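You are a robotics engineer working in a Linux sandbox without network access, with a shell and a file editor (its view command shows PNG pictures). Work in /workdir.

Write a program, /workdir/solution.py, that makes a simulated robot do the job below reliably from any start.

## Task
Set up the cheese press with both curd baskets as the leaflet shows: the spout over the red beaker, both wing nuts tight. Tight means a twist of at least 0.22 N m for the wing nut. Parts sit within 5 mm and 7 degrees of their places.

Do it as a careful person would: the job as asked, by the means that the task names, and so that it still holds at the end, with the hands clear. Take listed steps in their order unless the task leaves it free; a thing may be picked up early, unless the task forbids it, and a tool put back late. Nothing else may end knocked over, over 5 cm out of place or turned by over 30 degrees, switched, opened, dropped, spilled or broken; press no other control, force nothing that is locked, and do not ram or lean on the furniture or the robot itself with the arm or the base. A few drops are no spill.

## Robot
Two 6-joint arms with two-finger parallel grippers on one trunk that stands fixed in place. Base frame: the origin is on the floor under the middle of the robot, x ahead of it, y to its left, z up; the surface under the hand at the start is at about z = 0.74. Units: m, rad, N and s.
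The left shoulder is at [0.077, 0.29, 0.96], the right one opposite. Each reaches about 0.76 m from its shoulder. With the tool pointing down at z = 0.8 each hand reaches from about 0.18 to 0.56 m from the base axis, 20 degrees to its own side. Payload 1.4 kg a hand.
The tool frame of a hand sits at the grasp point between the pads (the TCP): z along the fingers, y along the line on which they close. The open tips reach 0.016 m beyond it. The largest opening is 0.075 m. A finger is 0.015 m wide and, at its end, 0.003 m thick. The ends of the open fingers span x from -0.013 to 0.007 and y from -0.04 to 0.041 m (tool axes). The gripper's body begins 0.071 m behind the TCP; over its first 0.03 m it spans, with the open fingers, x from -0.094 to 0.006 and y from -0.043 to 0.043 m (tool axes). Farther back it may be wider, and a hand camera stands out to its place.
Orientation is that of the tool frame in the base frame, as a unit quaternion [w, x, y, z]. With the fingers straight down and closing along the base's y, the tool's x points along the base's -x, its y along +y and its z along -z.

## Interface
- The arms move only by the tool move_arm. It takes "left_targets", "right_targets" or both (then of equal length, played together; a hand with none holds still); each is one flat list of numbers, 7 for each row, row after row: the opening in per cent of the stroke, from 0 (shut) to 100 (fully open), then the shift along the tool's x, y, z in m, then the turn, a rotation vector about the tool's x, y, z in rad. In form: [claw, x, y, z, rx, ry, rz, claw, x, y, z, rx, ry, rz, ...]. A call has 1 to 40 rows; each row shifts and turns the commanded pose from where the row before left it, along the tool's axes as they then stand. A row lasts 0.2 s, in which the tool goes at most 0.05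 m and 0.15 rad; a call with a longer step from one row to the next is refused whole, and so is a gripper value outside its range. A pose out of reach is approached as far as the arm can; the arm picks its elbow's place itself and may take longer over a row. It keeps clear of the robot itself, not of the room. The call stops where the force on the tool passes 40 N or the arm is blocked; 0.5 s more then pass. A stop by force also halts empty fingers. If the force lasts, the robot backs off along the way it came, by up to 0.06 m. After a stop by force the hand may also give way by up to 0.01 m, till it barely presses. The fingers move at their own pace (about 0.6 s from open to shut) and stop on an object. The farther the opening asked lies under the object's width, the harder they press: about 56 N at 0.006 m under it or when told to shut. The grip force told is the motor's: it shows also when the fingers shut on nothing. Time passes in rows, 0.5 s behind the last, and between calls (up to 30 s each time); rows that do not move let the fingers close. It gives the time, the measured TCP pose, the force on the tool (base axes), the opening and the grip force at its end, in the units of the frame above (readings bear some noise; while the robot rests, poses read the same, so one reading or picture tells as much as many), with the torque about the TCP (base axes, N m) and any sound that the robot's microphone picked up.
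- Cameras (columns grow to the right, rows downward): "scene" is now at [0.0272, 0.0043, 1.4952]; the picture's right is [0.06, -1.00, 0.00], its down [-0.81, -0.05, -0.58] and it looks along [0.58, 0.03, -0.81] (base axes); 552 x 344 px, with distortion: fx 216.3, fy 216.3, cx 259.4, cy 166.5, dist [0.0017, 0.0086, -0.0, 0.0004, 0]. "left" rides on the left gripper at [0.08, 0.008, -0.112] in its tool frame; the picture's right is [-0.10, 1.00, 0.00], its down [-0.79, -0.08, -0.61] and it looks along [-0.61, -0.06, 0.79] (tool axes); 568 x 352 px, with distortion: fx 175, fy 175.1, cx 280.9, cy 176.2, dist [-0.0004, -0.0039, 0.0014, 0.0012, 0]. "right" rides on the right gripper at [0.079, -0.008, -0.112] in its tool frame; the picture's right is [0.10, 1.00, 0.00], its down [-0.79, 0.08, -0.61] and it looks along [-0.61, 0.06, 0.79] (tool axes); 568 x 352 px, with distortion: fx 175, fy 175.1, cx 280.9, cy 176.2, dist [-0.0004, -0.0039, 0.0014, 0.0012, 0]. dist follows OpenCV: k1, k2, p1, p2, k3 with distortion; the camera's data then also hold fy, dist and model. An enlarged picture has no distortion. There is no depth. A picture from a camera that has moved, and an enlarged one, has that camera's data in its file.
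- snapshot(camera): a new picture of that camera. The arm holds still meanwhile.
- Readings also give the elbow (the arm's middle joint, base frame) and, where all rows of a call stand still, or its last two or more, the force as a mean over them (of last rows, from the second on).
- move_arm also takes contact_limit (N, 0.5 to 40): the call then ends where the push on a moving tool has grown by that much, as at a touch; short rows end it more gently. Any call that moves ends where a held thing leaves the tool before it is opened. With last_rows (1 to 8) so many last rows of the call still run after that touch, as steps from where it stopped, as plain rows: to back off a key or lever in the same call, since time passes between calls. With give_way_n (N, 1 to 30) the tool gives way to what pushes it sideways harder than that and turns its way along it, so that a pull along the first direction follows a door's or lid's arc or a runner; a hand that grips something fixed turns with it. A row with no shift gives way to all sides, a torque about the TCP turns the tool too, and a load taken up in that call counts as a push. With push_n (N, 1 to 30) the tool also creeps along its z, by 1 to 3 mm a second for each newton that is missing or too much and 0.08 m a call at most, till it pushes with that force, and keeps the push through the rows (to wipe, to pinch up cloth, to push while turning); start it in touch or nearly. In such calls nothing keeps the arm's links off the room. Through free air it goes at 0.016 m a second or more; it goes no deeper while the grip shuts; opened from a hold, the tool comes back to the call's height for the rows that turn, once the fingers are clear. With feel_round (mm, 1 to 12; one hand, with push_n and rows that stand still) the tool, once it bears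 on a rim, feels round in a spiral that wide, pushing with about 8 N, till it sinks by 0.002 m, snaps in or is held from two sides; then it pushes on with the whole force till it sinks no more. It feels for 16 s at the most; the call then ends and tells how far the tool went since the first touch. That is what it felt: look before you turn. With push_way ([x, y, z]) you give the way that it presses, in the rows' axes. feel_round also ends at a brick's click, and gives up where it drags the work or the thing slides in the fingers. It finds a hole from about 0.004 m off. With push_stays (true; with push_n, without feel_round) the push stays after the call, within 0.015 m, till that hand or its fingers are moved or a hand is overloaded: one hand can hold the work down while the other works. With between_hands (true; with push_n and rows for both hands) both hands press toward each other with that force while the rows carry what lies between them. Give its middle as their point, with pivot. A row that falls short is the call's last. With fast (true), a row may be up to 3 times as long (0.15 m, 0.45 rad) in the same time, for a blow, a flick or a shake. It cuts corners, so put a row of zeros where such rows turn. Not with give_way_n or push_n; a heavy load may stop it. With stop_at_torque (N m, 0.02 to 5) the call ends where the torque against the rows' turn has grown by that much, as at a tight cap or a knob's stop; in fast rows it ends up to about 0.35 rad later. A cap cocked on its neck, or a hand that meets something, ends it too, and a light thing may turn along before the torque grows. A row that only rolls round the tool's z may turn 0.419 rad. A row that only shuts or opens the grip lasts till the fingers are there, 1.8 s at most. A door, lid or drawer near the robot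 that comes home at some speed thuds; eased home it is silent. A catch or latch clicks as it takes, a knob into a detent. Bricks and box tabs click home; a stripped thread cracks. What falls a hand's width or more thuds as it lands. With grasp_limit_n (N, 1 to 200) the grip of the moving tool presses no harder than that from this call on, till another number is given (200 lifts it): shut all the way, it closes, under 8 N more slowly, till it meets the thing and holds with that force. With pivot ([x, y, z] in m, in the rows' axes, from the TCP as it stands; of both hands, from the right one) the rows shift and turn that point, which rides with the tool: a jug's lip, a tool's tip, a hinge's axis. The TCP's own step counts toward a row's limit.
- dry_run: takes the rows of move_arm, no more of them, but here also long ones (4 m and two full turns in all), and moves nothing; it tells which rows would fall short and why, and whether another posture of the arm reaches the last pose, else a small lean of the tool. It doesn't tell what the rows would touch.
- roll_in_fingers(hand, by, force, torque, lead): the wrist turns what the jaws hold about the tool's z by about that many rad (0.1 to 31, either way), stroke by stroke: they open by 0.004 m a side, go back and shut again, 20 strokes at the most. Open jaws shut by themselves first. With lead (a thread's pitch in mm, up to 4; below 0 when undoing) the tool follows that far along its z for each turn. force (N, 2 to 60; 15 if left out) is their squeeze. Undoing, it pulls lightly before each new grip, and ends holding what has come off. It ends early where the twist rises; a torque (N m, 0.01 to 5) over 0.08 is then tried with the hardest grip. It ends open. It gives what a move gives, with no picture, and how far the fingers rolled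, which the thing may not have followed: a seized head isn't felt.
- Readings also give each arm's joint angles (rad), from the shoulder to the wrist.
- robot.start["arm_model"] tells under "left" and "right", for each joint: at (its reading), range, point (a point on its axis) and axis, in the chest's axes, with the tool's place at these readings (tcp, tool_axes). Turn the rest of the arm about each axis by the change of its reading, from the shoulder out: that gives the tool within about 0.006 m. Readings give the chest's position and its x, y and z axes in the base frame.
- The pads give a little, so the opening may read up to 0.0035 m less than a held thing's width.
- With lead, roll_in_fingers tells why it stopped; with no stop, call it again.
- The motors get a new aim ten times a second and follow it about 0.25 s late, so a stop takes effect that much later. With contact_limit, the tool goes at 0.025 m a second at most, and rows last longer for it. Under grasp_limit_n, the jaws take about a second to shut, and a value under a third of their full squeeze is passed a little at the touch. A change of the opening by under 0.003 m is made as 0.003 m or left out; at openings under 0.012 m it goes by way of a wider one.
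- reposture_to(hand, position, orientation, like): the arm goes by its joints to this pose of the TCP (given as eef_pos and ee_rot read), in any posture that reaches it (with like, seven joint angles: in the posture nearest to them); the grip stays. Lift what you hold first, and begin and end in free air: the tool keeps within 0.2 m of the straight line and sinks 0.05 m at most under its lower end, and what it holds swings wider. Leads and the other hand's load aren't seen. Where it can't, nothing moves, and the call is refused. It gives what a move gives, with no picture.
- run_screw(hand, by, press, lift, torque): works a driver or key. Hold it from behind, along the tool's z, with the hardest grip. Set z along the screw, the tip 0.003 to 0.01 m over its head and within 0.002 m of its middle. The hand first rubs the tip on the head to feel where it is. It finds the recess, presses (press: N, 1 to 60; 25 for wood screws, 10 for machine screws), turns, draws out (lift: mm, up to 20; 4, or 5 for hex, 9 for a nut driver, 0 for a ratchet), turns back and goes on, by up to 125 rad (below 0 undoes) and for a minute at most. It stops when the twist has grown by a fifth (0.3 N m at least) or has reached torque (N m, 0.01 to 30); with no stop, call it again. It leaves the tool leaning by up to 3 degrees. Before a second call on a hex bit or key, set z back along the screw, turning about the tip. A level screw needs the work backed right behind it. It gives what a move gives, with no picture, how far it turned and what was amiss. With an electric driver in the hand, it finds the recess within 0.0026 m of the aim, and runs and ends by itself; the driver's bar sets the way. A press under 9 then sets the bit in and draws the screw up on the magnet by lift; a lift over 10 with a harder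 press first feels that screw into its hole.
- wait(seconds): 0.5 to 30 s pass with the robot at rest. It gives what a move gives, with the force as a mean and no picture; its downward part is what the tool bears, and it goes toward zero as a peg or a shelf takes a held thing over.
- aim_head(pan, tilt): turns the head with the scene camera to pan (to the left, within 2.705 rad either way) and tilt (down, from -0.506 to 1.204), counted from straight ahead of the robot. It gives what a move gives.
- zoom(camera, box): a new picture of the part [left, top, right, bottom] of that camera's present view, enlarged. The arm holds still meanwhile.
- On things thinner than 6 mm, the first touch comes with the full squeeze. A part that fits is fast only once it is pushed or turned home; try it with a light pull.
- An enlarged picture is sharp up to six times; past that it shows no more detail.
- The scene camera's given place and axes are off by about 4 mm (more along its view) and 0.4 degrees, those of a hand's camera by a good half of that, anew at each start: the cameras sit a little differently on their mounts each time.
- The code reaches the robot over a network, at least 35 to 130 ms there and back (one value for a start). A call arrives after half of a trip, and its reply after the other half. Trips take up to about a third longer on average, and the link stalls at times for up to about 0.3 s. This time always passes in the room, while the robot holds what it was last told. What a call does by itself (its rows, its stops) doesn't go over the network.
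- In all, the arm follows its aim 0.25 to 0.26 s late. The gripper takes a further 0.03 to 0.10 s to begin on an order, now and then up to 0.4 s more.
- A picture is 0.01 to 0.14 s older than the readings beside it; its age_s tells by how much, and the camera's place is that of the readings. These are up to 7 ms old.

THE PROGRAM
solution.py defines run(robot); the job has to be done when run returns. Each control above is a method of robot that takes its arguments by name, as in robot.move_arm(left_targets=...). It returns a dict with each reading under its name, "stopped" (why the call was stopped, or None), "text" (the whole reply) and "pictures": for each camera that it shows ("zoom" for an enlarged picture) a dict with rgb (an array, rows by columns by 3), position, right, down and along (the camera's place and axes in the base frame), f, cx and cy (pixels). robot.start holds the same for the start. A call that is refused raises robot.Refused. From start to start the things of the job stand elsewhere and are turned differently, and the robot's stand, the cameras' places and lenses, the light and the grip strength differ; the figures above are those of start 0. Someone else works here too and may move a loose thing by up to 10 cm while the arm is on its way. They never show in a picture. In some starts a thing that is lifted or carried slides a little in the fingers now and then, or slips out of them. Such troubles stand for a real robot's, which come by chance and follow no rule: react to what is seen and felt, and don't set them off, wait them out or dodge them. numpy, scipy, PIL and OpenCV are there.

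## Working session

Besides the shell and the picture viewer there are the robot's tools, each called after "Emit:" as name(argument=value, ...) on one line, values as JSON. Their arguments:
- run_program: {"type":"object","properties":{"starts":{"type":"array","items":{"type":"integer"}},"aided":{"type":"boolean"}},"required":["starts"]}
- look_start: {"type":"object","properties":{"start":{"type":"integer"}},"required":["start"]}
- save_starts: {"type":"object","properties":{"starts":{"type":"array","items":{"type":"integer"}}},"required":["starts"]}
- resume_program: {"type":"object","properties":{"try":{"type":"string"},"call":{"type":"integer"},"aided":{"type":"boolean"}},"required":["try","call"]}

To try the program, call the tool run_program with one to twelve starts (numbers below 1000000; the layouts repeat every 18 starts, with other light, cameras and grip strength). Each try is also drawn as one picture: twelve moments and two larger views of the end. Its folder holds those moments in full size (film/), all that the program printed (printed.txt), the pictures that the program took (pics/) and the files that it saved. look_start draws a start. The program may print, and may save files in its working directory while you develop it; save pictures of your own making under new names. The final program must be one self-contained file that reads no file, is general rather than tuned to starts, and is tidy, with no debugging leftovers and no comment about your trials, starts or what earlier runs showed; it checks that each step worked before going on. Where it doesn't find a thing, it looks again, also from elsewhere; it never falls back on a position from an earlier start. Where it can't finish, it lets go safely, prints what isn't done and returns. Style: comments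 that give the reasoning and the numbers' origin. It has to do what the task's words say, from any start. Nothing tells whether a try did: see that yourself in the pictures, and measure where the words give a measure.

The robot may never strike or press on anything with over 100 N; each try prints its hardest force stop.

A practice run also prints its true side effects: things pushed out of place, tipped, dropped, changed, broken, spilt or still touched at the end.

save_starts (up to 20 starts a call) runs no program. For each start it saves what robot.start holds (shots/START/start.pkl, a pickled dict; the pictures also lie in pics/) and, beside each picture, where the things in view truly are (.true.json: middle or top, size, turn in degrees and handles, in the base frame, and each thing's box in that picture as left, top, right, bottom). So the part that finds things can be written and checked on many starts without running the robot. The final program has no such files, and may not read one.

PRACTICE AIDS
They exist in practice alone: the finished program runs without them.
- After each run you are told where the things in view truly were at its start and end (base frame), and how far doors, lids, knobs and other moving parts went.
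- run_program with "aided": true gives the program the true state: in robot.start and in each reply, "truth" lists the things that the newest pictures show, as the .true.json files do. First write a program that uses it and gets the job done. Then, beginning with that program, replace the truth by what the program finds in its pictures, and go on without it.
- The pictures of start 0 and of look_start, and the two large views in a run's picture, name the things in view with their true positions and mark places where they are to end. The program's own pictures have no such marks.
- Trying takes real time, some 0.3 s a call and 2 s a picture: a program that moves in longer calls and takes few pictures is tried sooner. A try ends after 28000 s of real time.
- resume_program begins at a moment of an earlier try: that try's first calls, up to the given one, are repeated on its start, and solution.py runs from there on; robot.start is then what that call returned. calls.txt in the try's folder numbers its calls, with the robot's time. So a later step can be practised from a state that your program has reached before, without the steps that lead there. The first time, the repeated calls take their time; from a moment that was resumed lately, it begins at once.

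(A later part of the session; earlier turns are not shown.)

```bash
cd /workdir; grep -v steer runs/013_start1/log.txt | cut -c1-150 | head -150
```

```text
[  36    86s    0] PART beaker left 0.6252851802574247
[  38    97s    5] travel left to [0.287 0.015 0.81 ] q [-1.05  0.53  0.25 -0.87  0.01 -0.99]
[  40    99s    6] settle left miss [ 0.4 -1.6  2.4] 0.58
[  41    99s    7]   fit 1 left beaker n=105 sc=0.84 d=[-3.3 -2.6 -1.9] [-0.3  0.3  0. ] chi=2.3 sig=[3.  3.4 1.2]
[  43   101s    8] settle left miss [-0.6  1.  -0.7] 0.23
[  44   101s    9]   fit 2 left beaker n=105 sc=0.87 d=[-0.8 -0.2 -0.6] [-0.   0.1  0. ] chi=2.0 sig=[0.4 0.5 0.6]
[  46   103s   10] settle left miss [ 0.3 -0.5 -1.6] 0.21
[  50   106s   12] lower left above -0.9 miss [ 1.3 -2.1  0.9] F [-1.1, 1.3, 0.9]
[  51   108s   13] grip left 0.0 -> 43.6 7.5N
[  53   110s   16]   fit 3 left beaker n=91 sc=0.88 d=[-1.5  1.3 -0.3] [-0.1  0.1  0. ] chi=1.3 sig=[1.6 1.6 2. ]
[  54   110s   16]   truth beaker est-true [-0.9 -0.3  0.5] true [0.282, 0.016, 0.792] tilt 1 est 0.9 yaw -162.0
[  56   123s   28] travel left to [0.446 0.12  0.82 ] q [-0.35  0.6   0.08 -0.78  0.    1.76]
[  57   124s   29] settle left miss [-0.2  0.5 -2.5] 0.48
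[  58   124s   29]   fit 4 left beaker n=92 sc=0.86 d=[ 0.   0.1 -0. ] [ 0.1 -0.  -0. ] chi=0.3 sig=[0.3 0.3 0.4]
[  58   124s   29]   fit 4 left press n=44 sc=0.68 d=[1.  1.1 0.8] [-0.1  0.1 -0. ] chi=2.2 sig=[1.8 1.3 1.1]
[  59   124s   30]   fit 5 scene beaker n=62 sc=0.85 d=[ 0.1 -0.  -0.3] [-0.  -0.1  0. ] chi=0.5 sig=[0.6 0.4 1.1]
[  59   124s   30]   fit 5 scene press n=291 sc=0.74 d=[-0.6 -0.2  1.2] [-0.1 -0.  -0. ] chi=1.7 sig=[0.6 0.1 1. ]
[  62   127s   33] settle left miss [-0.4  0.3 -1.9] 0.20
[  63   127s   33]   fit 6 left beaker n=86 sc=0.87 d=[ 0.  -0.   0.1] [-0. -0.  0.] chi=0.3 sig=[0.3 0.2 0.3]
[  63   127s   33]   fit 6 left press n=32 sc=0.67 d=[-0.2 -0.7 -0.1] [-0.  -0.  -0.1] chi=2.5 sig=[0.5 0.4 0.5]
[  64   127s   34]   fit 7 scene beaker n=62 sc=0.85 d=[ 0.1  0.2 -0.1] [-0.1  0.  -0. ] chi=1.0 sig=[0.4 0.3 0.8]
[  64   127s   34]   fit 7 scene press n=292 sc=0.74 d=[-0.3 -0.1  0.5] [-0. -0. -0.] chi=1.0 sig=[0.4 0.1 0.6]
[  65   129s   35] settle left miss [ 0.2  0.2 -3. ] 0.08
[  70   133s   39] lower left above 3.7 miss [-0.1  0.8 -3.7] F [1.7, 0.3, 3.6]
[  72   135s   41] grip left 60.0 -> 60.5 0.1N
[  74   137s   43]   fit 8 left beaker n=97 sc=0.90 d=[-0.1  0.1  0.5] [-0.5  0.4  0. ] chi=0.6 sig=[1.6 1.6 1.6]
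[  75   137s   43]   fit 9 scene beaker n=76 sc=0.82 d=[-0.1  0.8 -0.4] [-0.   0.1  0. ] chi=1.6 sig=[0.7 0.6 0.8]
[  75   137s   43] above 0.7
[  76   137s   44]   truth beaker est-true [-0.5  1.  -2.8] true [0.446, 0.119, 0.779] tilt 0 est 0.7 yaw 36.0
[  76   137s   44] CHECKPOINT part1 call 76
[  76   137s   44] PART tray right 0.9473644433497141
[  77   142s   46] travel left to [0.098 0.591 1.057] q [ 1.5   0.01 -0.1  -0.31 -0.    0.  ]
[  78   146s   48] travel right to [ 0.265 -0.19   0.803] q [ 0.34  0.17  0.83 -1.01 -0.06 -1.14]
[  80   148s   49] settle right miss [-0.1 -1.2 -0.1] 0.20
[  81   148s   49]   fit 10 right tray n=203 sc=0.70 d=[-4.1  3.1 -3.7] [-0.1  0.9  0.9] chi=4.2 sig=[3.4 3.  1.1]
[  82   149s   50] settle right miss [-0.3  0.7 -1.1] 0.47
[  83   149s   51]   fit 11 right tray n=197 sc=0.68 d=[-0.   0.5  0.2] [0.  0.  0.2] chi=1.6 sig=[0.6 0.4 0.4]
[  85   151s   52] settle right miss [-0.2 -0.3  0.5] 0.15
[  89   155s   53] lower right above 0.4 miss [ 1.3  0.2 -0.4] F [-0.7, -0.1, 1.4]
[  90   156s   54] grip right 0.0 -> 4.0 58.6N
[  92   158s   57]   fit 12 right tray n=179 sc=0.61 d=[ 0.7 -2.5 -0.5] [-0.1 -0.2 -5.2] chi=2.4 sig=[1.6 1.6 2.2]
[  93   158s   57]   truth tray est-true [-0.   1.3 -1.6] true [0.293, -0.148, 0.785] tilt 1 est 1.7 yaw -158.0
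[  94   162s   61] travel right to [0.404 0.01  0.848] q [ 0.67  0.82 -0.39 -0.43 -0.06 -1.69]
[  96   164s   62] settle right miss [-0.2  0.   3. ] 0.27
[  97   164s   63]   fit 13 right tray n=177 sc=0.61 d=[0.1 0.  0. ] [-0.1 -0.1  0. ] chi=0.6 sig=[0.3 0.2 0.3]
[  97   164s   63]   fit 13 right press n=164 sc=0.82 d=[-1.5  2.9  2. ] [0.2 0.1 0.1] chi=2.7 sig=[1.5 1.5 1.4]
[  98   164s   63]   fit 14 scene tray n=58 sc=0.72 d=[0.1 0.1 0.2] [-0.1  0.   0. ] chi=0.9 sig=[0.4 0.2 0.6]
[  98   164s   64]   fit 14 scene press n=270 sc=0.64 d=[-0.2 -0.   0.2] [-0.  0.  0.] chi=0.6 sig=[0.3 0.1 0.5]
[  99   165s   64] settle right miss [ 0.7 -0.5  3.3] 0.24
[ 100   165s   65]   fit 15 right tray n=176 sc=0.66 d=[ 0.  -0.1  0. ] [-0.1 -0.1 -0. ] chi=0.7 sig=[0.3 0.2 0.3]
[ 100   165s   65]   fit 15 right press n=139 sc=0.79 d=[-0.   0.1  0.1] [-0.   0.1 -0. ] chi=1.1 sig=[0.5 0.4 0.4]
[ 101   165s   66]   fit 16 scene tray n=62 sc=0.71 d=[-0.  0. -0.] [-0. -0. -0.] chi=0.3 sig=[0.3 0.2 0.5]
[ 101   165s   66]   fit 16 scene press n=257 sc=0.67 d=[-0.1 -0.   0.1] [-0.  0.  0.] chi=0.6 sig=[0.3 0.1 0.4]
[ 102   166s   67] settle right miss [ 0.  -0.3  2.8] 0.30
[ 107   171s   71] lower right above 3.0 miss [-0.5 -0.6 -3. ] F [-0.7, -0.1, 1.7]
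[ 109   173s   73] grip right 18.0 -> 18.0 0.1N
[ 111   174s   74]   fit 17 right tray n=200 sc=0.64 d=[-0.6 -0.2  0.9] [0.  0.1 2.7] chi=1.5 sig=[1.6 1.6 1.6]
[ 112   174s   75]   fit 18 scene tray n=117 sc=0.59 d=[-0.6  1.1 -0. ] [0.  0.  0.2] chi=2.3 sig=[0.6 0.6 0.7]
[ 112   174s   75] above -0.0
[ 113   174s   76]   truth tray est-true [-0.9  0.4 -2.8] true [0.452, 0.048, 0.807] tilt 0 est 0.6 yaw -173.0
[ 113   174s   76] CHECKPOINT part2 call 113
[ 113   174s   76] PART basket left 0.5646952075278497
[ 114   181s   79] travel right to [ 0.088 -0.618  1.067] q [-1.5   0.   -0.1  -0.31 -0.    0.  ]
[ 115   186s   81] travel left to [0.329 0.265 0.836] q [-0.26  0.17  0.64 -0.91  0.   -0.69]
[ 116   187s   82] settle left miss [-1.4 -0.4 -2.9] 0.43
[ 117   187s   82]   fit 19 left basket n=188 sc=0.55 d=[-1.4  1.2 -1.3] [0.3 0.2 0. ] chi=2.0 sig=[2.6 3.  0.7]
[ 119   189s   83] settle left miss [-1.5 -0.2 -2.2] 0.45
[ 120   189s   84]   fit 20 left basket n=183 sc=0.61 d=[-0.4 -0.1 -0.2] [-0.   0.1  0. ] chi=1.0 sig=[0.4 0.5 0.4]
[ 121   190s   84] settle left miss [-0.6  0.2 -2.1] 0.42
[ 126   194s   86] lower left above -1.1 miss [ 0.6 -0.4  1.1] F [-0.1, -0.1, 0.3]
[ 127   195s   87] grip left 0.0 -> 4.4 57.5N
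[ 129   197s   90]   fit 21 left basket n=152 sc=0.64 d=[ 1.3 -3.4 -0.2] [0.1 0.3 0.1] chi=2.4 sig=[1.6 1.6 1.7]
[ 130   197s   90]   truth basket est-true [-0.8  0.6  0.5] true [0.287, 0.238, 0.802] tilt 0 est 0.6 yaw 116.0
[ 131   203s   95] travel left to [0.405 0.056 0.885] q [-0.53  0.56 -0.11 -0.49  0.01  1.81]
[ 138   209s  101] settle left miss [ 4.4 -2.7 11.4] 1.02
[ 139   209s  102]   fit 22 left basket n=145 sc=0.62 d=[ 0.1  0.2 -0.4] [0.1 0.1 0. ] chi=1.4 sig=[0.3 0.3 0.3]
[ 139   209s  102]   fit 22 left tray n=71 sc=0.76 d=[ 0.3 -1.1  1.3] [-0.2 -0.1 -0. ] chi=1.4 sig=[1.2 1.1 1. ]
[ 139   209s  102]   fit 22 left press n=118 sc=0.82 d=[-0.8 -0.2  0.5] [-0.1  0.2  0. ] chi=2.4 sig=[0.4 0.3 0.5]
[ 140   209s  103]   fit 23 scene basket n=86 sc=0.71 d=[ 0.1  0.  -0. ] [ 0. -0.  0.] chi=0.7 sig=[0.3 0.3 0.5]
[ 140   209s  103]   fit 23 scene tray n=145 sc=0.64 d=[ 0.  0. -0.] [ 0. -0.  0.] chi=0.3 sig=[0.3 0.1 0.5]
[ 140   209s  103]   fit 23 scene press n=236 sc=0.64 d=[-0.1 -0.   0.2] [-0. -0. -0.] chi=0.6 sig=[0.2 0.1 0.4]
[ 147   215s  108] settle left miss [ 2.8 -1.4 11.1] 0.67
[ 148   215s  109]   fit 24 left basket n=145 sc=0.61 d=[ 0.   0.1 -0.2] [-0.  0.  0.] chi=0.8 sig=[0.2 0.2 0.3]
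[ 148   215s  109]   fit 24 left tray n=70 sc=0.79 d=[-0.1 -0.   0.1] [ 0.  0. -0.] chi=0.4 sig=[0.5 0.5 0.5]
[ 148   215s  109]   fit 24 left press n=106 sc=0.79 d=[-0.2 -0.1  0.1] [-0.   0.1 -0. ] chi=1.2 sig=[0.2 0.2 0.3]
[ 149   215s  110]   fit 25 scene basket n=85 sc=0.68 d=[ 0.1 -0.   0. ] [ 0. -0.  0.] chi=0.7 sig=[0.2 0.2 0.4]
[ 149   215s  110]   fit 25 scene tray n=135 sc=0.67 d=[-0.  0.  0.] [-0. -0.  0.] chi=0.7 sig=[0.3 0.1 0.4]
[ 149   215s  110]   fit 25 scene press n=242 sc=0.63 d=[-0.1 -0.   0.2] [-0. -0. -0.] chi=0.5 sig=[0.2 0.  0.3]
[ 156   222s  117] settle left miss [ 2.5 -1.3 10.6] 0.56
[ 161   226s  123] lower left above 3.5 miss [ 2.2 -0.8 -3.5] F [1.2, 0.2, 0.6]
[ 163   228s  125] grip left 18.0 -> 18.3 0.1N
[ 165   230s  127]   fit 26 left basket n=166 sc=0.59 d=[ 0.4 -0.2  1.6] [-0.  -0.5 -0. ] chi=1.1 sig=[1.6 1.6 1.6]
[ 166   230s  128]   fit 27 scene basket n=95 sc=0.56 d=[0.3 0.2 0.1] [-0. -0.  0.] chi=0.7 sig=[0.6 0.6 0.6]
[ 166   230s  128] above 0.5
[ 167   230s  128]   truth basket est-true [ 0.5 -0.2 -3.2] true [0.451, 0.039, 0.828] tilt 0 est 0.6 yaw -116.0
[ 167   230s  128] CHECKPOINT part3 call 167
[ 167   230s  128] PART follower left 0.6383243408096887
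[ 168   234s  131] travel left to [0.283 0.415 0.814] q [ 0.55  0.07  0.85 -1.17  0.08  0.54]
[ 170   236s  132] settle left miss [-1.9 -0.6 -1.9] 0.18
[ 171   236s  132]   fit 28 left follower n=159 sc=0.61 d=[-1.2  2.4  0.5] [ 0.7 -0.1  0.1] chi=2.3 sig=[2.6 3.1 0.7]
[ 172   237s  133] settle left miss [-1.5 -1.3 -3.9] 0.29
[ 173   237s  134]   fit 29 left follower n=156 sc=0.53 d=[-0.4 -0.2  0.2] [0.1 0.  0. ] chi=1.2 sig=[0.4 0.5 0.4]
[ 175   239s  134] settle left miss [ 0.6 -0.2 -2.3] 0.34
[ 179   242s  136] lower left above 0.1 miss [ 1.4 -0.  -0.1] F [-2.0, -1.7, 1.2]
[ 180   244s  138] grip left 0.0 -> 42.5 57.8N
[ 182   246s  141]   fit 30 left follower n=123 sc=0.55 d=[-0.8  1.2 -0. ] [ 0.9  0.8 -0. ] chi=1.0 sig=[1.5 1.5 1.7]
[ 183   246s  141]   truth follower est-true [ 0.5  2.  -0.8] true [0.276, 0.417, 0.796] tilt 1 est 1.9 yaw -92.0
[ 184   251s  147] travel left to [0.449 0.043 0.907] q [-0.61  0.76 -0.56 -0.44 -0.06 -0.19]
[ 186   253s  149] settle left miss [-0.4 -0.5 -0.4] 0.19
[ 187   253s  149]   fit 31 left follower n=122 sc=0.53 d=[-0.1  0.1  0.3] [-0.2 -0.2  0. ] chi=1.0 sig=[0.3 0.3 0.3]
[ 187   253s  149]   fit 31 left basket n=102 sc=0.58 d=[-0.1 -2.2  1.3] [-0.3 -0.1 -0.1] chi=2.1 sig=[1.2 1.2 1. ]
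[ 187   253s  149]   fit 31 left press n=104 sc=0.80 d=[-0.2  0.2 -0.3] [ 0.1  0.1 -0.1] chi=1.3 sig=[0.4 0.3 0.5]
[ 188   253s  150]   fit 32 scene follower n=109 sc=0.53 d=[0.2 0.7 0.8] [-0.2  0.  -0. ] chi=3.6 sig=[0.3 0.2 0.5]
[ 188   253s  150]   fit 32 scene basket n=115 sc=0.64 d=[-0.1  0.   0. ] [ 0. -0. -0.] chi=0.7 sig=[0.2 0.2 0.4]
[ 188   253s  150]   fit 32 scene press n=241 sc=0.64 d=[-0. -0.  0.] [-0.  0.  0.] chi=0.3 sig=[0.2 0.  0.3]
[ 189   255s  152] settle left miss [-0.5 -0.6 -1.3] 0.18
[ 190   255s  153]   fit 33 left follower n=123 sc=0.56 d=[-0.1 -0.1  0. ] [-0.1 -0.2  0. ] chi=0.8 sig=[0.2 0.2 0.3]
[ 190   255s  153]   fit 33 left basket n=101 sc=0.60 d=[-0.1 -0.2  0.2] [-0.  0. -0.] chi=0.7 sig=[0.4 0.4 0.4]
[ 190   255s  153]   fit 33 left press n=76 sc=0.81 d=[-0.1  0.1 -0.1] [0.  0.1 0. ] chi=0.9 sig=[0.2 0.2 0.3]
[ 191   255s  154]   fit 34 scene follower n=108 sc=0.62 d=[0.1 0.3 0.3] [-0.1  0.  -0. ] chi=2.2 sig=[0.2 0.2 0.4]
[ 191   255s  154]   fit 34 scene basket n=116 sc=0.63 d=[-0. -0.  0.] [ 0. -0. -0.] chi=0.7 sig=[0.1 0.2 0.4]
[ 191   255s  154]   fit 34 scene press n=242 sc=0.66 d=[-0.1 -0.   0.1] [0. 0. 0.] chi=0.5 sig=[0.2 0.  0.3]
[ 198   261s  160] settle left miss [ 0.2  0.6 -0.8] 0.12
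[ 208   269s  169] lower left above -0.3 miss [ 0.3 -0.4  0.3] F [-4.1, 3.1, -1.5]
[ 210   271s  172] grip left 57.0 -> 57.4 0.1N
[ 212   273s  173]   fit 35 left follower n=113 sc=0.60 d=[0.1 0.9 0.9] [-1.  -0.8  0. ] chi=1.2 sig=[1.7 1.7 1.6]
[ 213   273s  174]   fit 36 scene follower n=75 sc=0.46 d=[-1.2 -0.4 -1. ] [ 0.1  0.2 -0. ] chi=2.3 sig=[0.7 0.7 0.7]
[ 213   273s  174] above -3.3
[ 214   273s  175]   truth follower est-true [ 0.6  1.1 -2.1] true [0.45, 0.038, 0.846] tilt 0 est 0.7 yaw 158.0
[ 214   273s  175] CHECKPOINT part4 call 214
[ 214   273s  175] PART drip plate right 0.692045512391007
[ 215   279s  178] travel left to [0.104 0.59  1.064] q [ 1.48  0.   -0.12 -0.29  0.01  0.01]
[ 216   284s  180] travel right to [ 0.547 -0.195  0.81 ] q [ 0.23  0.85 -0.3  -0.9   0.07  0.38]
[ 217   285s  181] settle right miss [ 1.3 -0.5  0.9] 0.22
[ 218   285s  181]   fit 37 right drip plate n=172 sc=0.71 d=[-1.3  0.1 -3.7] [0.  0.6 0. ] chi=3.5 sig=[2.7 2.6 1.1]
[ 219   286s  182] settle right miss [-0.7 -0.5 -1.5] 0.38
[ 220   286s  183]   fit 38 right drip plate n=166 sc=0.71 d=[-0.8  0.1 -0.8] [-0.1  0.2  0. ] chi=2.6 sig=[0.4 0.4 0.4]
[ 222   288s  184] settle right miss [ 0.4  0.8 -1.4] 0.31
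[ 226   292s  186] lower right above -0.7 miss [0.3 0.6 0.7] F [-1.5, 0.0, 0.6]
[ 227   293s  187] grip right 0.0 -> 2.6 57.9N
[ 229   295s  189]   fit 39 right drip plate n=146 sc=0.58 d=[3.2 1.5 0.5] [ 0.9  0.6 -0.1] chi=2.3 sig=[1.6 1.5 1.8]
[ 230   295s  190]   truth drip plate est-true [0.5 0.3 0.7] true [0.518, -0.149, 0.783] tilt 2 est 2.3 yaw -108.0
[ 231   298s  193] travel right to [ 0.459 -0.014  0.909] q [ 0.67  0.8  -0.61 -0.5  -0.19 -0.31]
[ 234   300s  195] settle right miss [0.1 0.4 6.5] 0.11
[ 235   300s  196]   fit 40 right drip plate n=140 sc=0.61 d=[ 0.1  0.1 -0.2] [-0.1 -0.1  0. ] chi=1.0 sig=[0.3 0.2 0.3]
[ 235   300s  196]   fit 40 right follower not in view
[ 235   300s  196]   fit 40 right press n=76 sc=0.68 d=[1.3 0.5 2.7] [ 0.2 -0.3 -0.1] chi=3.0 sig=[1.3 1.3 1. ]
[ 236   300s  197]   fit 41 scene drip plate n=139 sc=0.73 d=[ 0.1 -0.2  0.1] [ 0.  0. -0.] chi=0.7 sig=[0.3 0.3 0.5]
[ 236   300s  197]   fit 41 scene follower not in view
[ 236   300s  197]   fit 41 scene press n=231 sc=0.66 d=[-0.  -0.   0.1] [ 0. -0. -0.] chi=0.5 sig=[0.2 0.  0.3]
```

View /workdir/runs/013_start1/film.png

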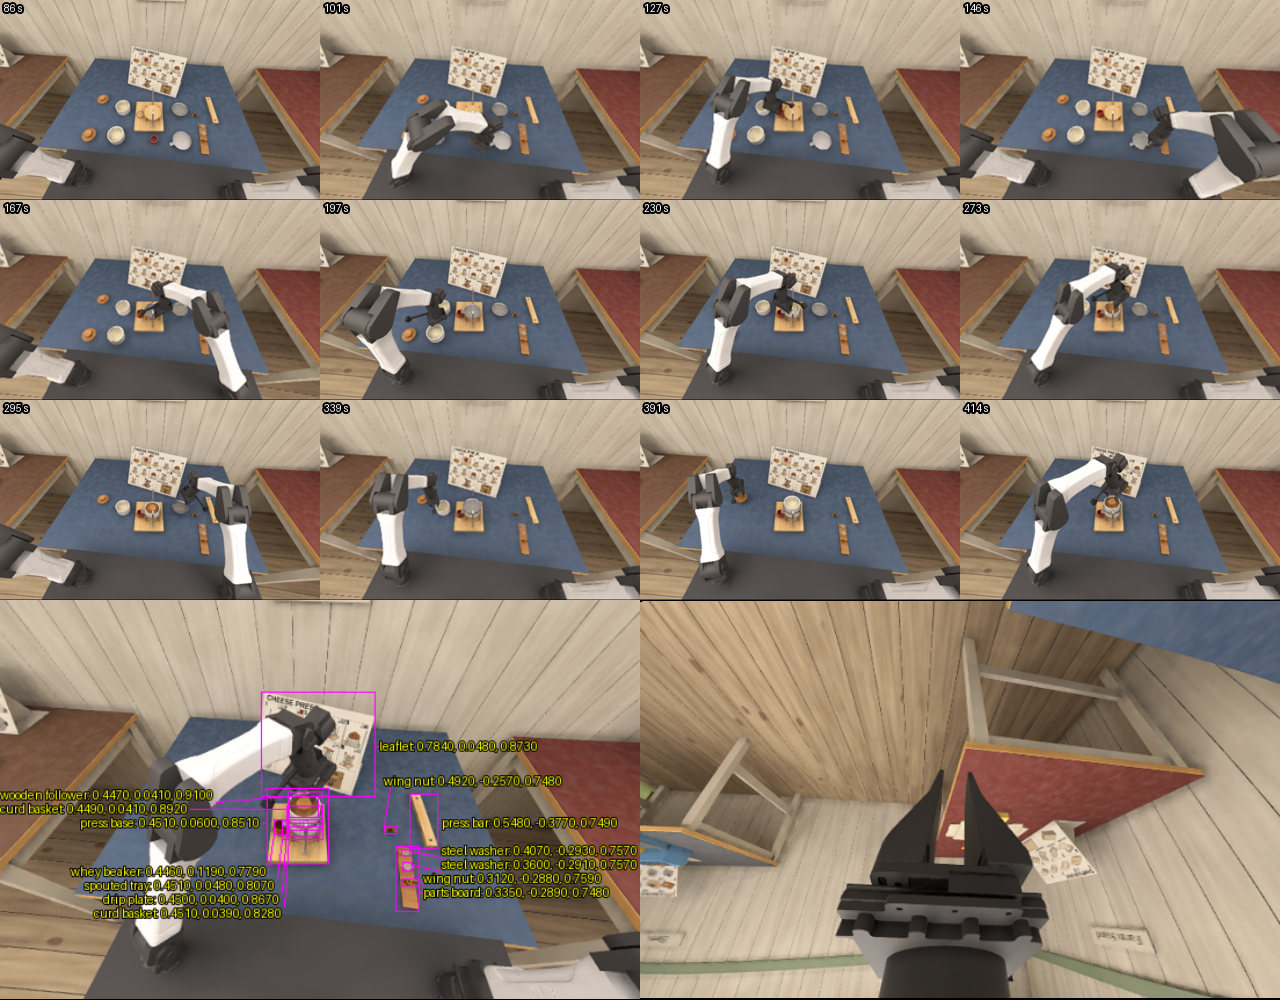

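```bash
cd /workdir; ls; wc -l src/*.py dev/*.py; ls runs
```

```text
dev
pics
runs
shots
solution.py
src
start0
tools
view
   27 src/s0_head.py
   87 src/s1_geometry.py
  157 src/s2_shapes.py
   89 src/s3_belief.py
  259 src/s4_arm.py
  196 src/s5_vision.py
  180 src/s6_world.py
  104 src/s7_grasps.py
  117 src/s9_job.py
  106 dev/core0.py
   31 dev/geo_parts.py
   15 dev/geo_press.py
   82 dev/hooks.py
   19 dev/kin0.py
    4 dev/lib.py
   16 dev/plan_test.py
   17 dev/t.py
   26 dev/t2.py
   33 dev/t3.py
    8 dev/t4.py
   11 dev/t5.py
   21 dev/truth.py
  129 dev/vis0.py
 1734 total
002_start1
003_start1
004_start1
005_start1
006_start1
007_start1
007_start5
008_start1
009_start1
010_start1
011_start1
012_start1
013_start1
```

```bash
cd /workdir; cat src/s0_head.py src/s1_geometry.py src/s2_shapes.py src/s3_belief.py
```

```text
"""Sets up the cheese press in the leaflet's order.

The arms' readings are degrees off, while the parts fit within a millimetre.  So the program
keeps one Kalman filter over the arms' errors, the cameras' mounts and every part's pose, and
feeds it with edge-model fits from enlarged pictures.  Contact is sensed as lag: the soft arm
falls behind its command when something bears it.

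Poses are 4x4 matrices, in metres and radians.  The parts' sizes are written in millimetres;
they were measured in enlarged pictures of the parts.
"""
import cv2
import numpy as np
from scipy.linalg import block_diag
from scipy.sparse.csgraph import dijkstra
from scipy.spatial import ConvexHull
from scipy.spatial.transform import Rotation

MM = 1e-3
DEG = np.pi / 180
X, Y, Z = range(3)
TABLE = 0.74    # height of the table top, from the task


class Trouble(Exception):
    """A step did not work out."""


# ---------------------------------------------------------------------------- poses

def shift(offset):
    """The pose (or poses) that only shifts."""
    offset = np.asarray(offset, float)
    pose = np.zeros(offset.shape[:-1] + (4, 4)) + np.eye(4)
    pose[..., :3, 3] = offset
    return pose


def rise(height):
    """The pose (or poses) that only shifts along z."""
    return shift(np.multiply.outer(height, [0, 0, 1]))


def spin(axis, angle):
    """The pose (or poses) that only turns about X, Y or Z."""
    angle = np.asarray(angle, float)
    i, j = (axis + 1) % 3, (axis + 2) % 3
    pose = np.zeros(angle.shape + (4, 4)) + np.eye(4)
    pose[..., i, i] = pose[..., j, j] = np.cos(angle)
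    pose[..., j, i] = np.sin(angle)
    pose[..., i, j] = -np.sin(angle)
    return pose


def nudge(step):
    """The pose (or poses) of a step: three numbers of shift, then a rotation vector."""
    step = np.asarray(step, float)
    pose = shift(step[..., :3])
    pose[..., :3, :3] = Rotation.from_rotvec(step[..., 3:]).as_matrix()
    return pose


def inverse(pose):
    back = np.zeros_like(pose) + np.eye(4)
    back[..., :3, :3] = np.swapaxes(pose[..., :3, :3], -1, -2)
    back[..., :3, 3:] = -back[..., :3, :3] @ pose[..., :3, 3:]
    return back


def gap(start, end):
    """The step that leads from start to end, in start's axes."""
    between = inverse(start) @ end
    turn = Rotation.from_matrix(between[..., :3, :3]).as_rotvec()
    return np.concatenate([between[..., :3, 3], turn], -1)


def carry(pose, points):
    """Points given in the pose's axes, in the axes that the pose is given in."""
    points = np.asarray(points, float)
    if points.ndim == 1:
        return pose[..., :3, :3] @ points + pose[..., :3, 3]
    return points @ np.swapaxes(pose[..., :3, :3], -1, -2) + pose[..., None, :3, 3]


def adjoint(pose):
    """Takes a small step in the pose's axes to the same step in the outer axes."""
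    turn = pose[:3, :3]
    matrix = block_diag(turn, turn)
    matrix[:3, 3:] = np.cross(pose[:3, 3], turn.T).T
    return matrix


def length(vector):
    return np.sqrt(np.einsum('...i,...i->...', vector, vector))


def heading(pose):
    """Angle of the pose's x axis, seen from above."""
    return np.arctan2(pose[..., 1, 0], pose[..., 0, 0])


def tilt(pose):
    """Angle between the pose's z axis and the vertical."""
    return np.arccos(np.clip(pose[..., 2, 2], -1, 1))


def upright(pose, height):
    """The pose with its tilt taken out, set at the given height."""
    return shift([pose[0, 3], pose[1, 3], height]) @ spin(Z, heading(pose))


def wrapped(angle, period=2 * np.pi):
    return (angle + period / 2) % period - period / 2


# ---------------------------------------------------------------------------- shapes
# A part is a list of tubes and prisms.  Each gives the edges that a camera would see, tells
# which points it hides from an eye, and how far points are from it.

SKIN = 0.3 * MM     # a shape is shrunk by this much when hiding, so that its own edges show


class Tube:
    """An upright tube, or a cylinder if inner is 0.  Sizes are given in mm."""

    def __init__(self, outer, inner, low, high, at=(0, 0), shows='top mouth foot sides', count=48):
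        self.outer, self.inner, self.low, self.high = np.multiply([outer, inner, low, high], MM)
        self.at = np.array([*at, 0]) * MM
        self.shows, self.count = shows, count

    def edges(self, eye):
        angle = (np.arange(self.count) + 0.5) * 2 * np.pi / self.count
        out = np.stack([np.cos(angle), np.sin(angle), 0 * angle], 1)
        circles = (('top', self.outer, self.high), ('mouth', self.inner, self.high),
                   ('foot', self.outer, self.low), ('throat', self.inner, self.low))
        edges = [(self.at + radius * out + [0, 0, z], out[:, [1, 0, 2]] * [-1, 1, 0])
                 for name, radius, z in circles if radius and name in self.shows]
        if 'sides' in self.shows:
            x, y, _ = eye - self.at
            count = int(np.clip((self.high - self.low) / (4 * MM), 3, 30))
            z = self.low + (self.high - self.low) * (np.arange(count) + 0.5) / count
            for side in (-1, 1):
                graze = np.arctan2(y, x) + side * np.arccos(min(1, self.outer / np.hypot(x, y)))
                foot = self.at + self.outer * np.array([np.cos(graze), np.sin(graze), 0])
                edges.append((foot + np.outer(z, [0, 0, 1]), np.tile([0, 0, 1.], (count, 1))))
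        return edges

    def hides(self, points, eye):
        start, ray = points - self.at, eye - points
        climb = np.where(np.abs(ray[:, 2]) < 1e-9, 1e-9, ray[:, 2])
        ends = (np.array([[self.low + SKIN], [self.high - SKIN]]) - start[:, 2]) / climb
        run = (ray[:, :2] ** 2).sum(1) + 1e-12
        nearest = -(start[:, :2] * ray[:, :2]).sum(1) / run
        miss = (start[:, :2] ** 2).sum(1) - nearest ** 2 * run

        def half_chord(radius):
            return np.sqrt(np.maximum(radius ** 2 - miss, 0) / run)

        wall = half_chord(self.outer - SKIN)
        enter = np.maximum(np.maximum(ends.min(0), nearest - wall), 0)
        leave = np.minimum(np.minimum(ends.max(0), nearest + wall), 1)
        bore = half_chord(self.inner + SKIN) if self.inner else 0
        return (leave > enter) & ((enter < nearest - bore) | (leave > nearest + bore))

    def distance(self, points):
        radius = length(points[:, :2] - self.at[:2])
        across = np.maximum(radius - self.outer, self.inner - radius if self.inner else -1)
        along = np.maximum(points[:, 2] - self.high, self.low - points[:, 2])
        return (np.hypot(np.maximum(across, 0), np.maximum(along, 0))
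                + np.minimum(np.maximum(across, along), 0))


class Prism:
    """A convex outline swept along an axis from low to high.  Sizes are given in mm."""

    def __init__(self, outline, low, high, axis=Z, spacing=5, shows=True):
        outline, n = np.array(outline, float), len(outline)
        corners = np.concatenate([np.insert(outline, axis, end, 1) for end in (low, high)]) * MM
        self.faces = np.unique(ConvexHull(corners).equations.round(9), axis=0)
        self.lines = []
        for i in range(n * shows):
            for a, b in ((i, (i + 1) % n), (n + i, n + (i + 1) % n), (i, n + i)):
                run = corners[b] - corners[a]
                count = max(1, int(length(run) / MM / spacing))
                points = corners[a] + np.outer((np.arange(count) + 0.5) / count, run)
                self.lines.append((points, np.tile(run / length(run), (count, 1))))
        self.corners = corners

    def edges(self, eye):
        return self.lines

    def hides(self, points, eye):
        height = points @ self.faces[:, :3].T + self.faces[:, 3] + SKIN
        climb = (eye - points) @ self.faces[:, :3].T
        crossing = -height / np.where(np.abs(climb) < 1e-12, 1e-12, climb)
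        enter = np.where(climb < 0, crossing, 0).max(1).clip(0)
        return enter < np.where(climb >= 0, crossing, 1).min(1).clip(None, 1)

    def distance(self, points):
        return (points @ self.faces[:, :3].T + self.faces[:, 3]).max(1)


def box(x0, x1, y0, y1, z0, z1, **options):
    return Prism([(x0, y0), (x1, y0), (x1, y1), (x0, y1)], z0, z1, **options)


class Model:
    """The shapes of one kind of part, with a ball round them all for quick tests."""

    def __init__(self, name, shapes):
        self.name, self.shapes = name, shapes
        hull = np.concatenate([shape.corners if isinstance(shape, Prism) else shape.at + [
            (shape.outer * np.cos(angle), shape.outer * np.sin(angle), z)
            for angle in np.arange(16) * np.pi / 8 for z in (shape.low, shape.high)]
            for shape in shapes])
        self.hull = hull
        self.middle = (hull.min(0) + hull.max(0)) / 2
        self.radius = length(hull - self.middle).max()
        self.height = hull[:, 2].max()

    def outline(self, eye):
        """Points on the edges that the part itself leaves in view, their tangents and edges."""
        edges = [edge for shape in self.shapes for edge in shape.edges(eye)]
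        points, tangents = (np.concatenate(column) for column in zip(*edges))
        number = np.repeat(np.arange(len(edges)), [len(edge[0]) for edge in edges])
        seen = ~self.hides(points, eye)
        return points[seen], tangents[seen], number[seen]

    def hides(self, points, eye):
        return np.any([shape.hides(points, eye) for shape in self.shapes], 0)

    def distance(self, points):
        return np.min([shape.distance(points) for shape in self.shapes], 0)


# Each part's origin lies under its middle.  The press has its rods along x and the beaker's
# ring toward -y; the tray has its spout toward -y; the nut has its wings along x.
ROD_X, ROD_TOP, RING_Y, PLINTH, PEDESTAL = 88, 223, -83, 18, 54
WING = [(8.2, 1.4), (12.1, 2), (22, 11), (22, 20), (18, 23), (13.1, 21), (6.9, 11.5)]
PRESS = Model('press', [
    box(-112, 112, -118, 70, 0, PLINTH, spacing=7),
    Tube(56, 0, PLINTH, PEDESTAL),
    Tube(27, 23.6, PLINTH, 21, at=(0, RING_Y), shows='top mouth', count=24),
    *[Tube(4, 0, PLINTH, 60, at=(x, y), shows='sides') for x in (-42.6, 42.6)
      for y in (-42.6, 42.6)],
    *[Tube(3.8, 0, 26, ROD_TOP - 1, at=(x, 0), shows='sides') for x in (-ROD_X, ROD_X)],
    *[Tube(3, 0, ROD_TOP - 1, ROD_TOP, at=(x, 0), shows='top', count=12)
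      for x in (-ROD_X, ROD_X)]])
BEAKER = Model('beaker', [Tube(22, 19, 0, 32, count=36), Tube(19, 0, 0, 2, shows='')])
TRAY = Model('tray', [Tube(55, 52.3, 0, 18, shows='top mouth foot', count=64),
                      Tube(52.3, 0, 0, 2.5, shows='top'),
                      box(-10.5, 10.5, -76, -54, 0, 11, spacing=2.5)])
PLATE = Model('drip plate', [Tube(55, 52.3, 7, 25, shows='top mouth foot', count=64),
                             Tube(52.3, 0, 7, 10, shows='top'), Tube(26, 23, 0, 7, shows='')])
BASKET = Model('basket', [Tube(48, 44.5, 0, 52, count=64), Tube(44.5, 0, 0, 32, shows='top')])
FOLLOWER = Model('follower', [Tube(42.5, 0, 0, 10, shows='top foot', count=64),
                              Tube(20.3, 0, 10, 32, count=40)])
BAR = Model('bar', [box(-108, 108, -17, 17, 0, 18, spacing=4),
                    *[Tube(4.7, 0, 17, 18, at=(x, 0), shows='top', count=20)
                      for x in (-ROD_X, ROD_X)]])
WASHER = Model('washer', [Tube(12, 4.5, 0, 2, shows='top mouth', count=40)])
NUT = Model('wing nut', [Tube(8.3, 4.2, 0, 11.5, count=24),
                         *[Prism(np.multiply(WING, [side, 1]), -2, 2, axis=Y, spacing=2)
                           for side in (-1, 1)]])
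RAILS = (25, 72)
BOARD = Model('parts board', [box(-22, 22, -95, 95, 0, 8),
                              *[box(-20, 20, y - 4.2, y + 4.2, 8, 16, spacing=4) for y in RAILS]])
LEAFLET = Model('leaflet', [Prism([(-140, 0), (53, 0), (0, 265)], -210, 210, axis=X, spacing=10)])
# The grey plate that carries the shoulders, in the base frame above the table's height.
CHASSIS = Model('chassis', [box(-400, 140, -420, 420, -100, 155, shows=False)])


# ---------------------------------------------------------------------------- belief

class Belief:
    """One Kalman filter over everything that is known only roughly.

    Its members hold their own estimates; each gives pose(), jacobian() (the small step of that
    pose, in the base frame, for each of the filter's numbers) and correct(step).
    """

    def __init__(self):
        self.cov = np.zeros((0, 0))
        self.members = []

    def enrol(self, member, sigma):
        first = len(self.cov)
        self.cov = block_diag(self.cov, np.diag(np.square(sigma)))
        self.members.append(member)
        return slice(first, len(self.cov))

    def fade(self, slots, keep, sigma):
        """Keeps a share of what is known of these numbers and adds fresh doubt."""
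        self.cov[slots, :] *= keep
        self.cov[:, slots] *= keep
        self.cov[slots, slots] += np.diag(np.square(sigma))

    def relative(self, observer, thing):
        """The thing's pose in the observer's axes, and its jacobian in the thing's axes."""
        pose = thing.pose()
        jacobian = adjoint(inverse(pose)) @ (thing.jacobian() - observer.jacobian())
        return inverse(observer.pose()) @ pose, jacobian

    def doubt(self, observer, thing):
        jacobian = self.relative(observer, thing)[1]
        return jacobian @ self.cov @ jacobian.T

    def fuse(self, observer, thing, seen, information, pull):
        """Takes in a fit: the relative pose seen, its information, and the edges' pull there."""
        taken = np.zeros(len(self.cov))
        for _ in range(3):      # repeated, since the first corrections are some degrees large
            expected, jacobian = self.relative(observer, thing)
            spread = self.cov @ jacobian.T
            gain = spread @ np.linalg.inv(np.eye(6) + information @ jacobian @ spread)
            step = gain @ (information @ (gap(expected, seen) + jacobian @ taken) + pull) - taken
            for member in self.members:
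                member.correct(step[member.slots])
            taken += step
        self.cov -= gain @ information @ spread.T
        self.cov = (self.cov + self.cov.T) / 2


def sigmas(across, height, tipping, turning):
    """Six standard deviations of a pose from four, given in mm and degrees."""
    return np.array([across * MM] * 2 + [height * MM] + [tipping * DEG] * 2 + [turning * DEG])


class Frame:
    """A pose relative to a parent (None: the base frame), as a member of the belief."""

    def __init__(self, belief, parent, local, sigma):
        self.belief, self.parent, self.local = belief, parent, local
        self.slots = belief.enrol(self, sigma)

    def pose(self):
        return self.parent.pose() @ self.local if self.parent else self.local

    def jacobian(self):
        jacobian = self.parent.jacobian() if self.parent else np.zeros((6, len(self.belief.cov)))
        jacobian[:, self.slots] += adjoint(self.pose())
        return jacobian

    def correct(self, step):
        self.local = self.local @ nudge(step)

    def put(self, parent, pose, sigma):
        """Starts afresh from this pose in the base frame, from now on riding on the parent."""
        self.parent = parent
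        self.local = inverse(parent.pose()) @ pose if parent else pose
        self.belief.fade(self.slots, 0, sigma)

    def loosen(self, sigma):
        self.belief.fade(self.slots, 1, sigma)


class Thing(Frame):
    def __init__(self, belief, model, pose, sigma):
        super().__init__(belief, None, pose, sigma)
        self.model = model
```

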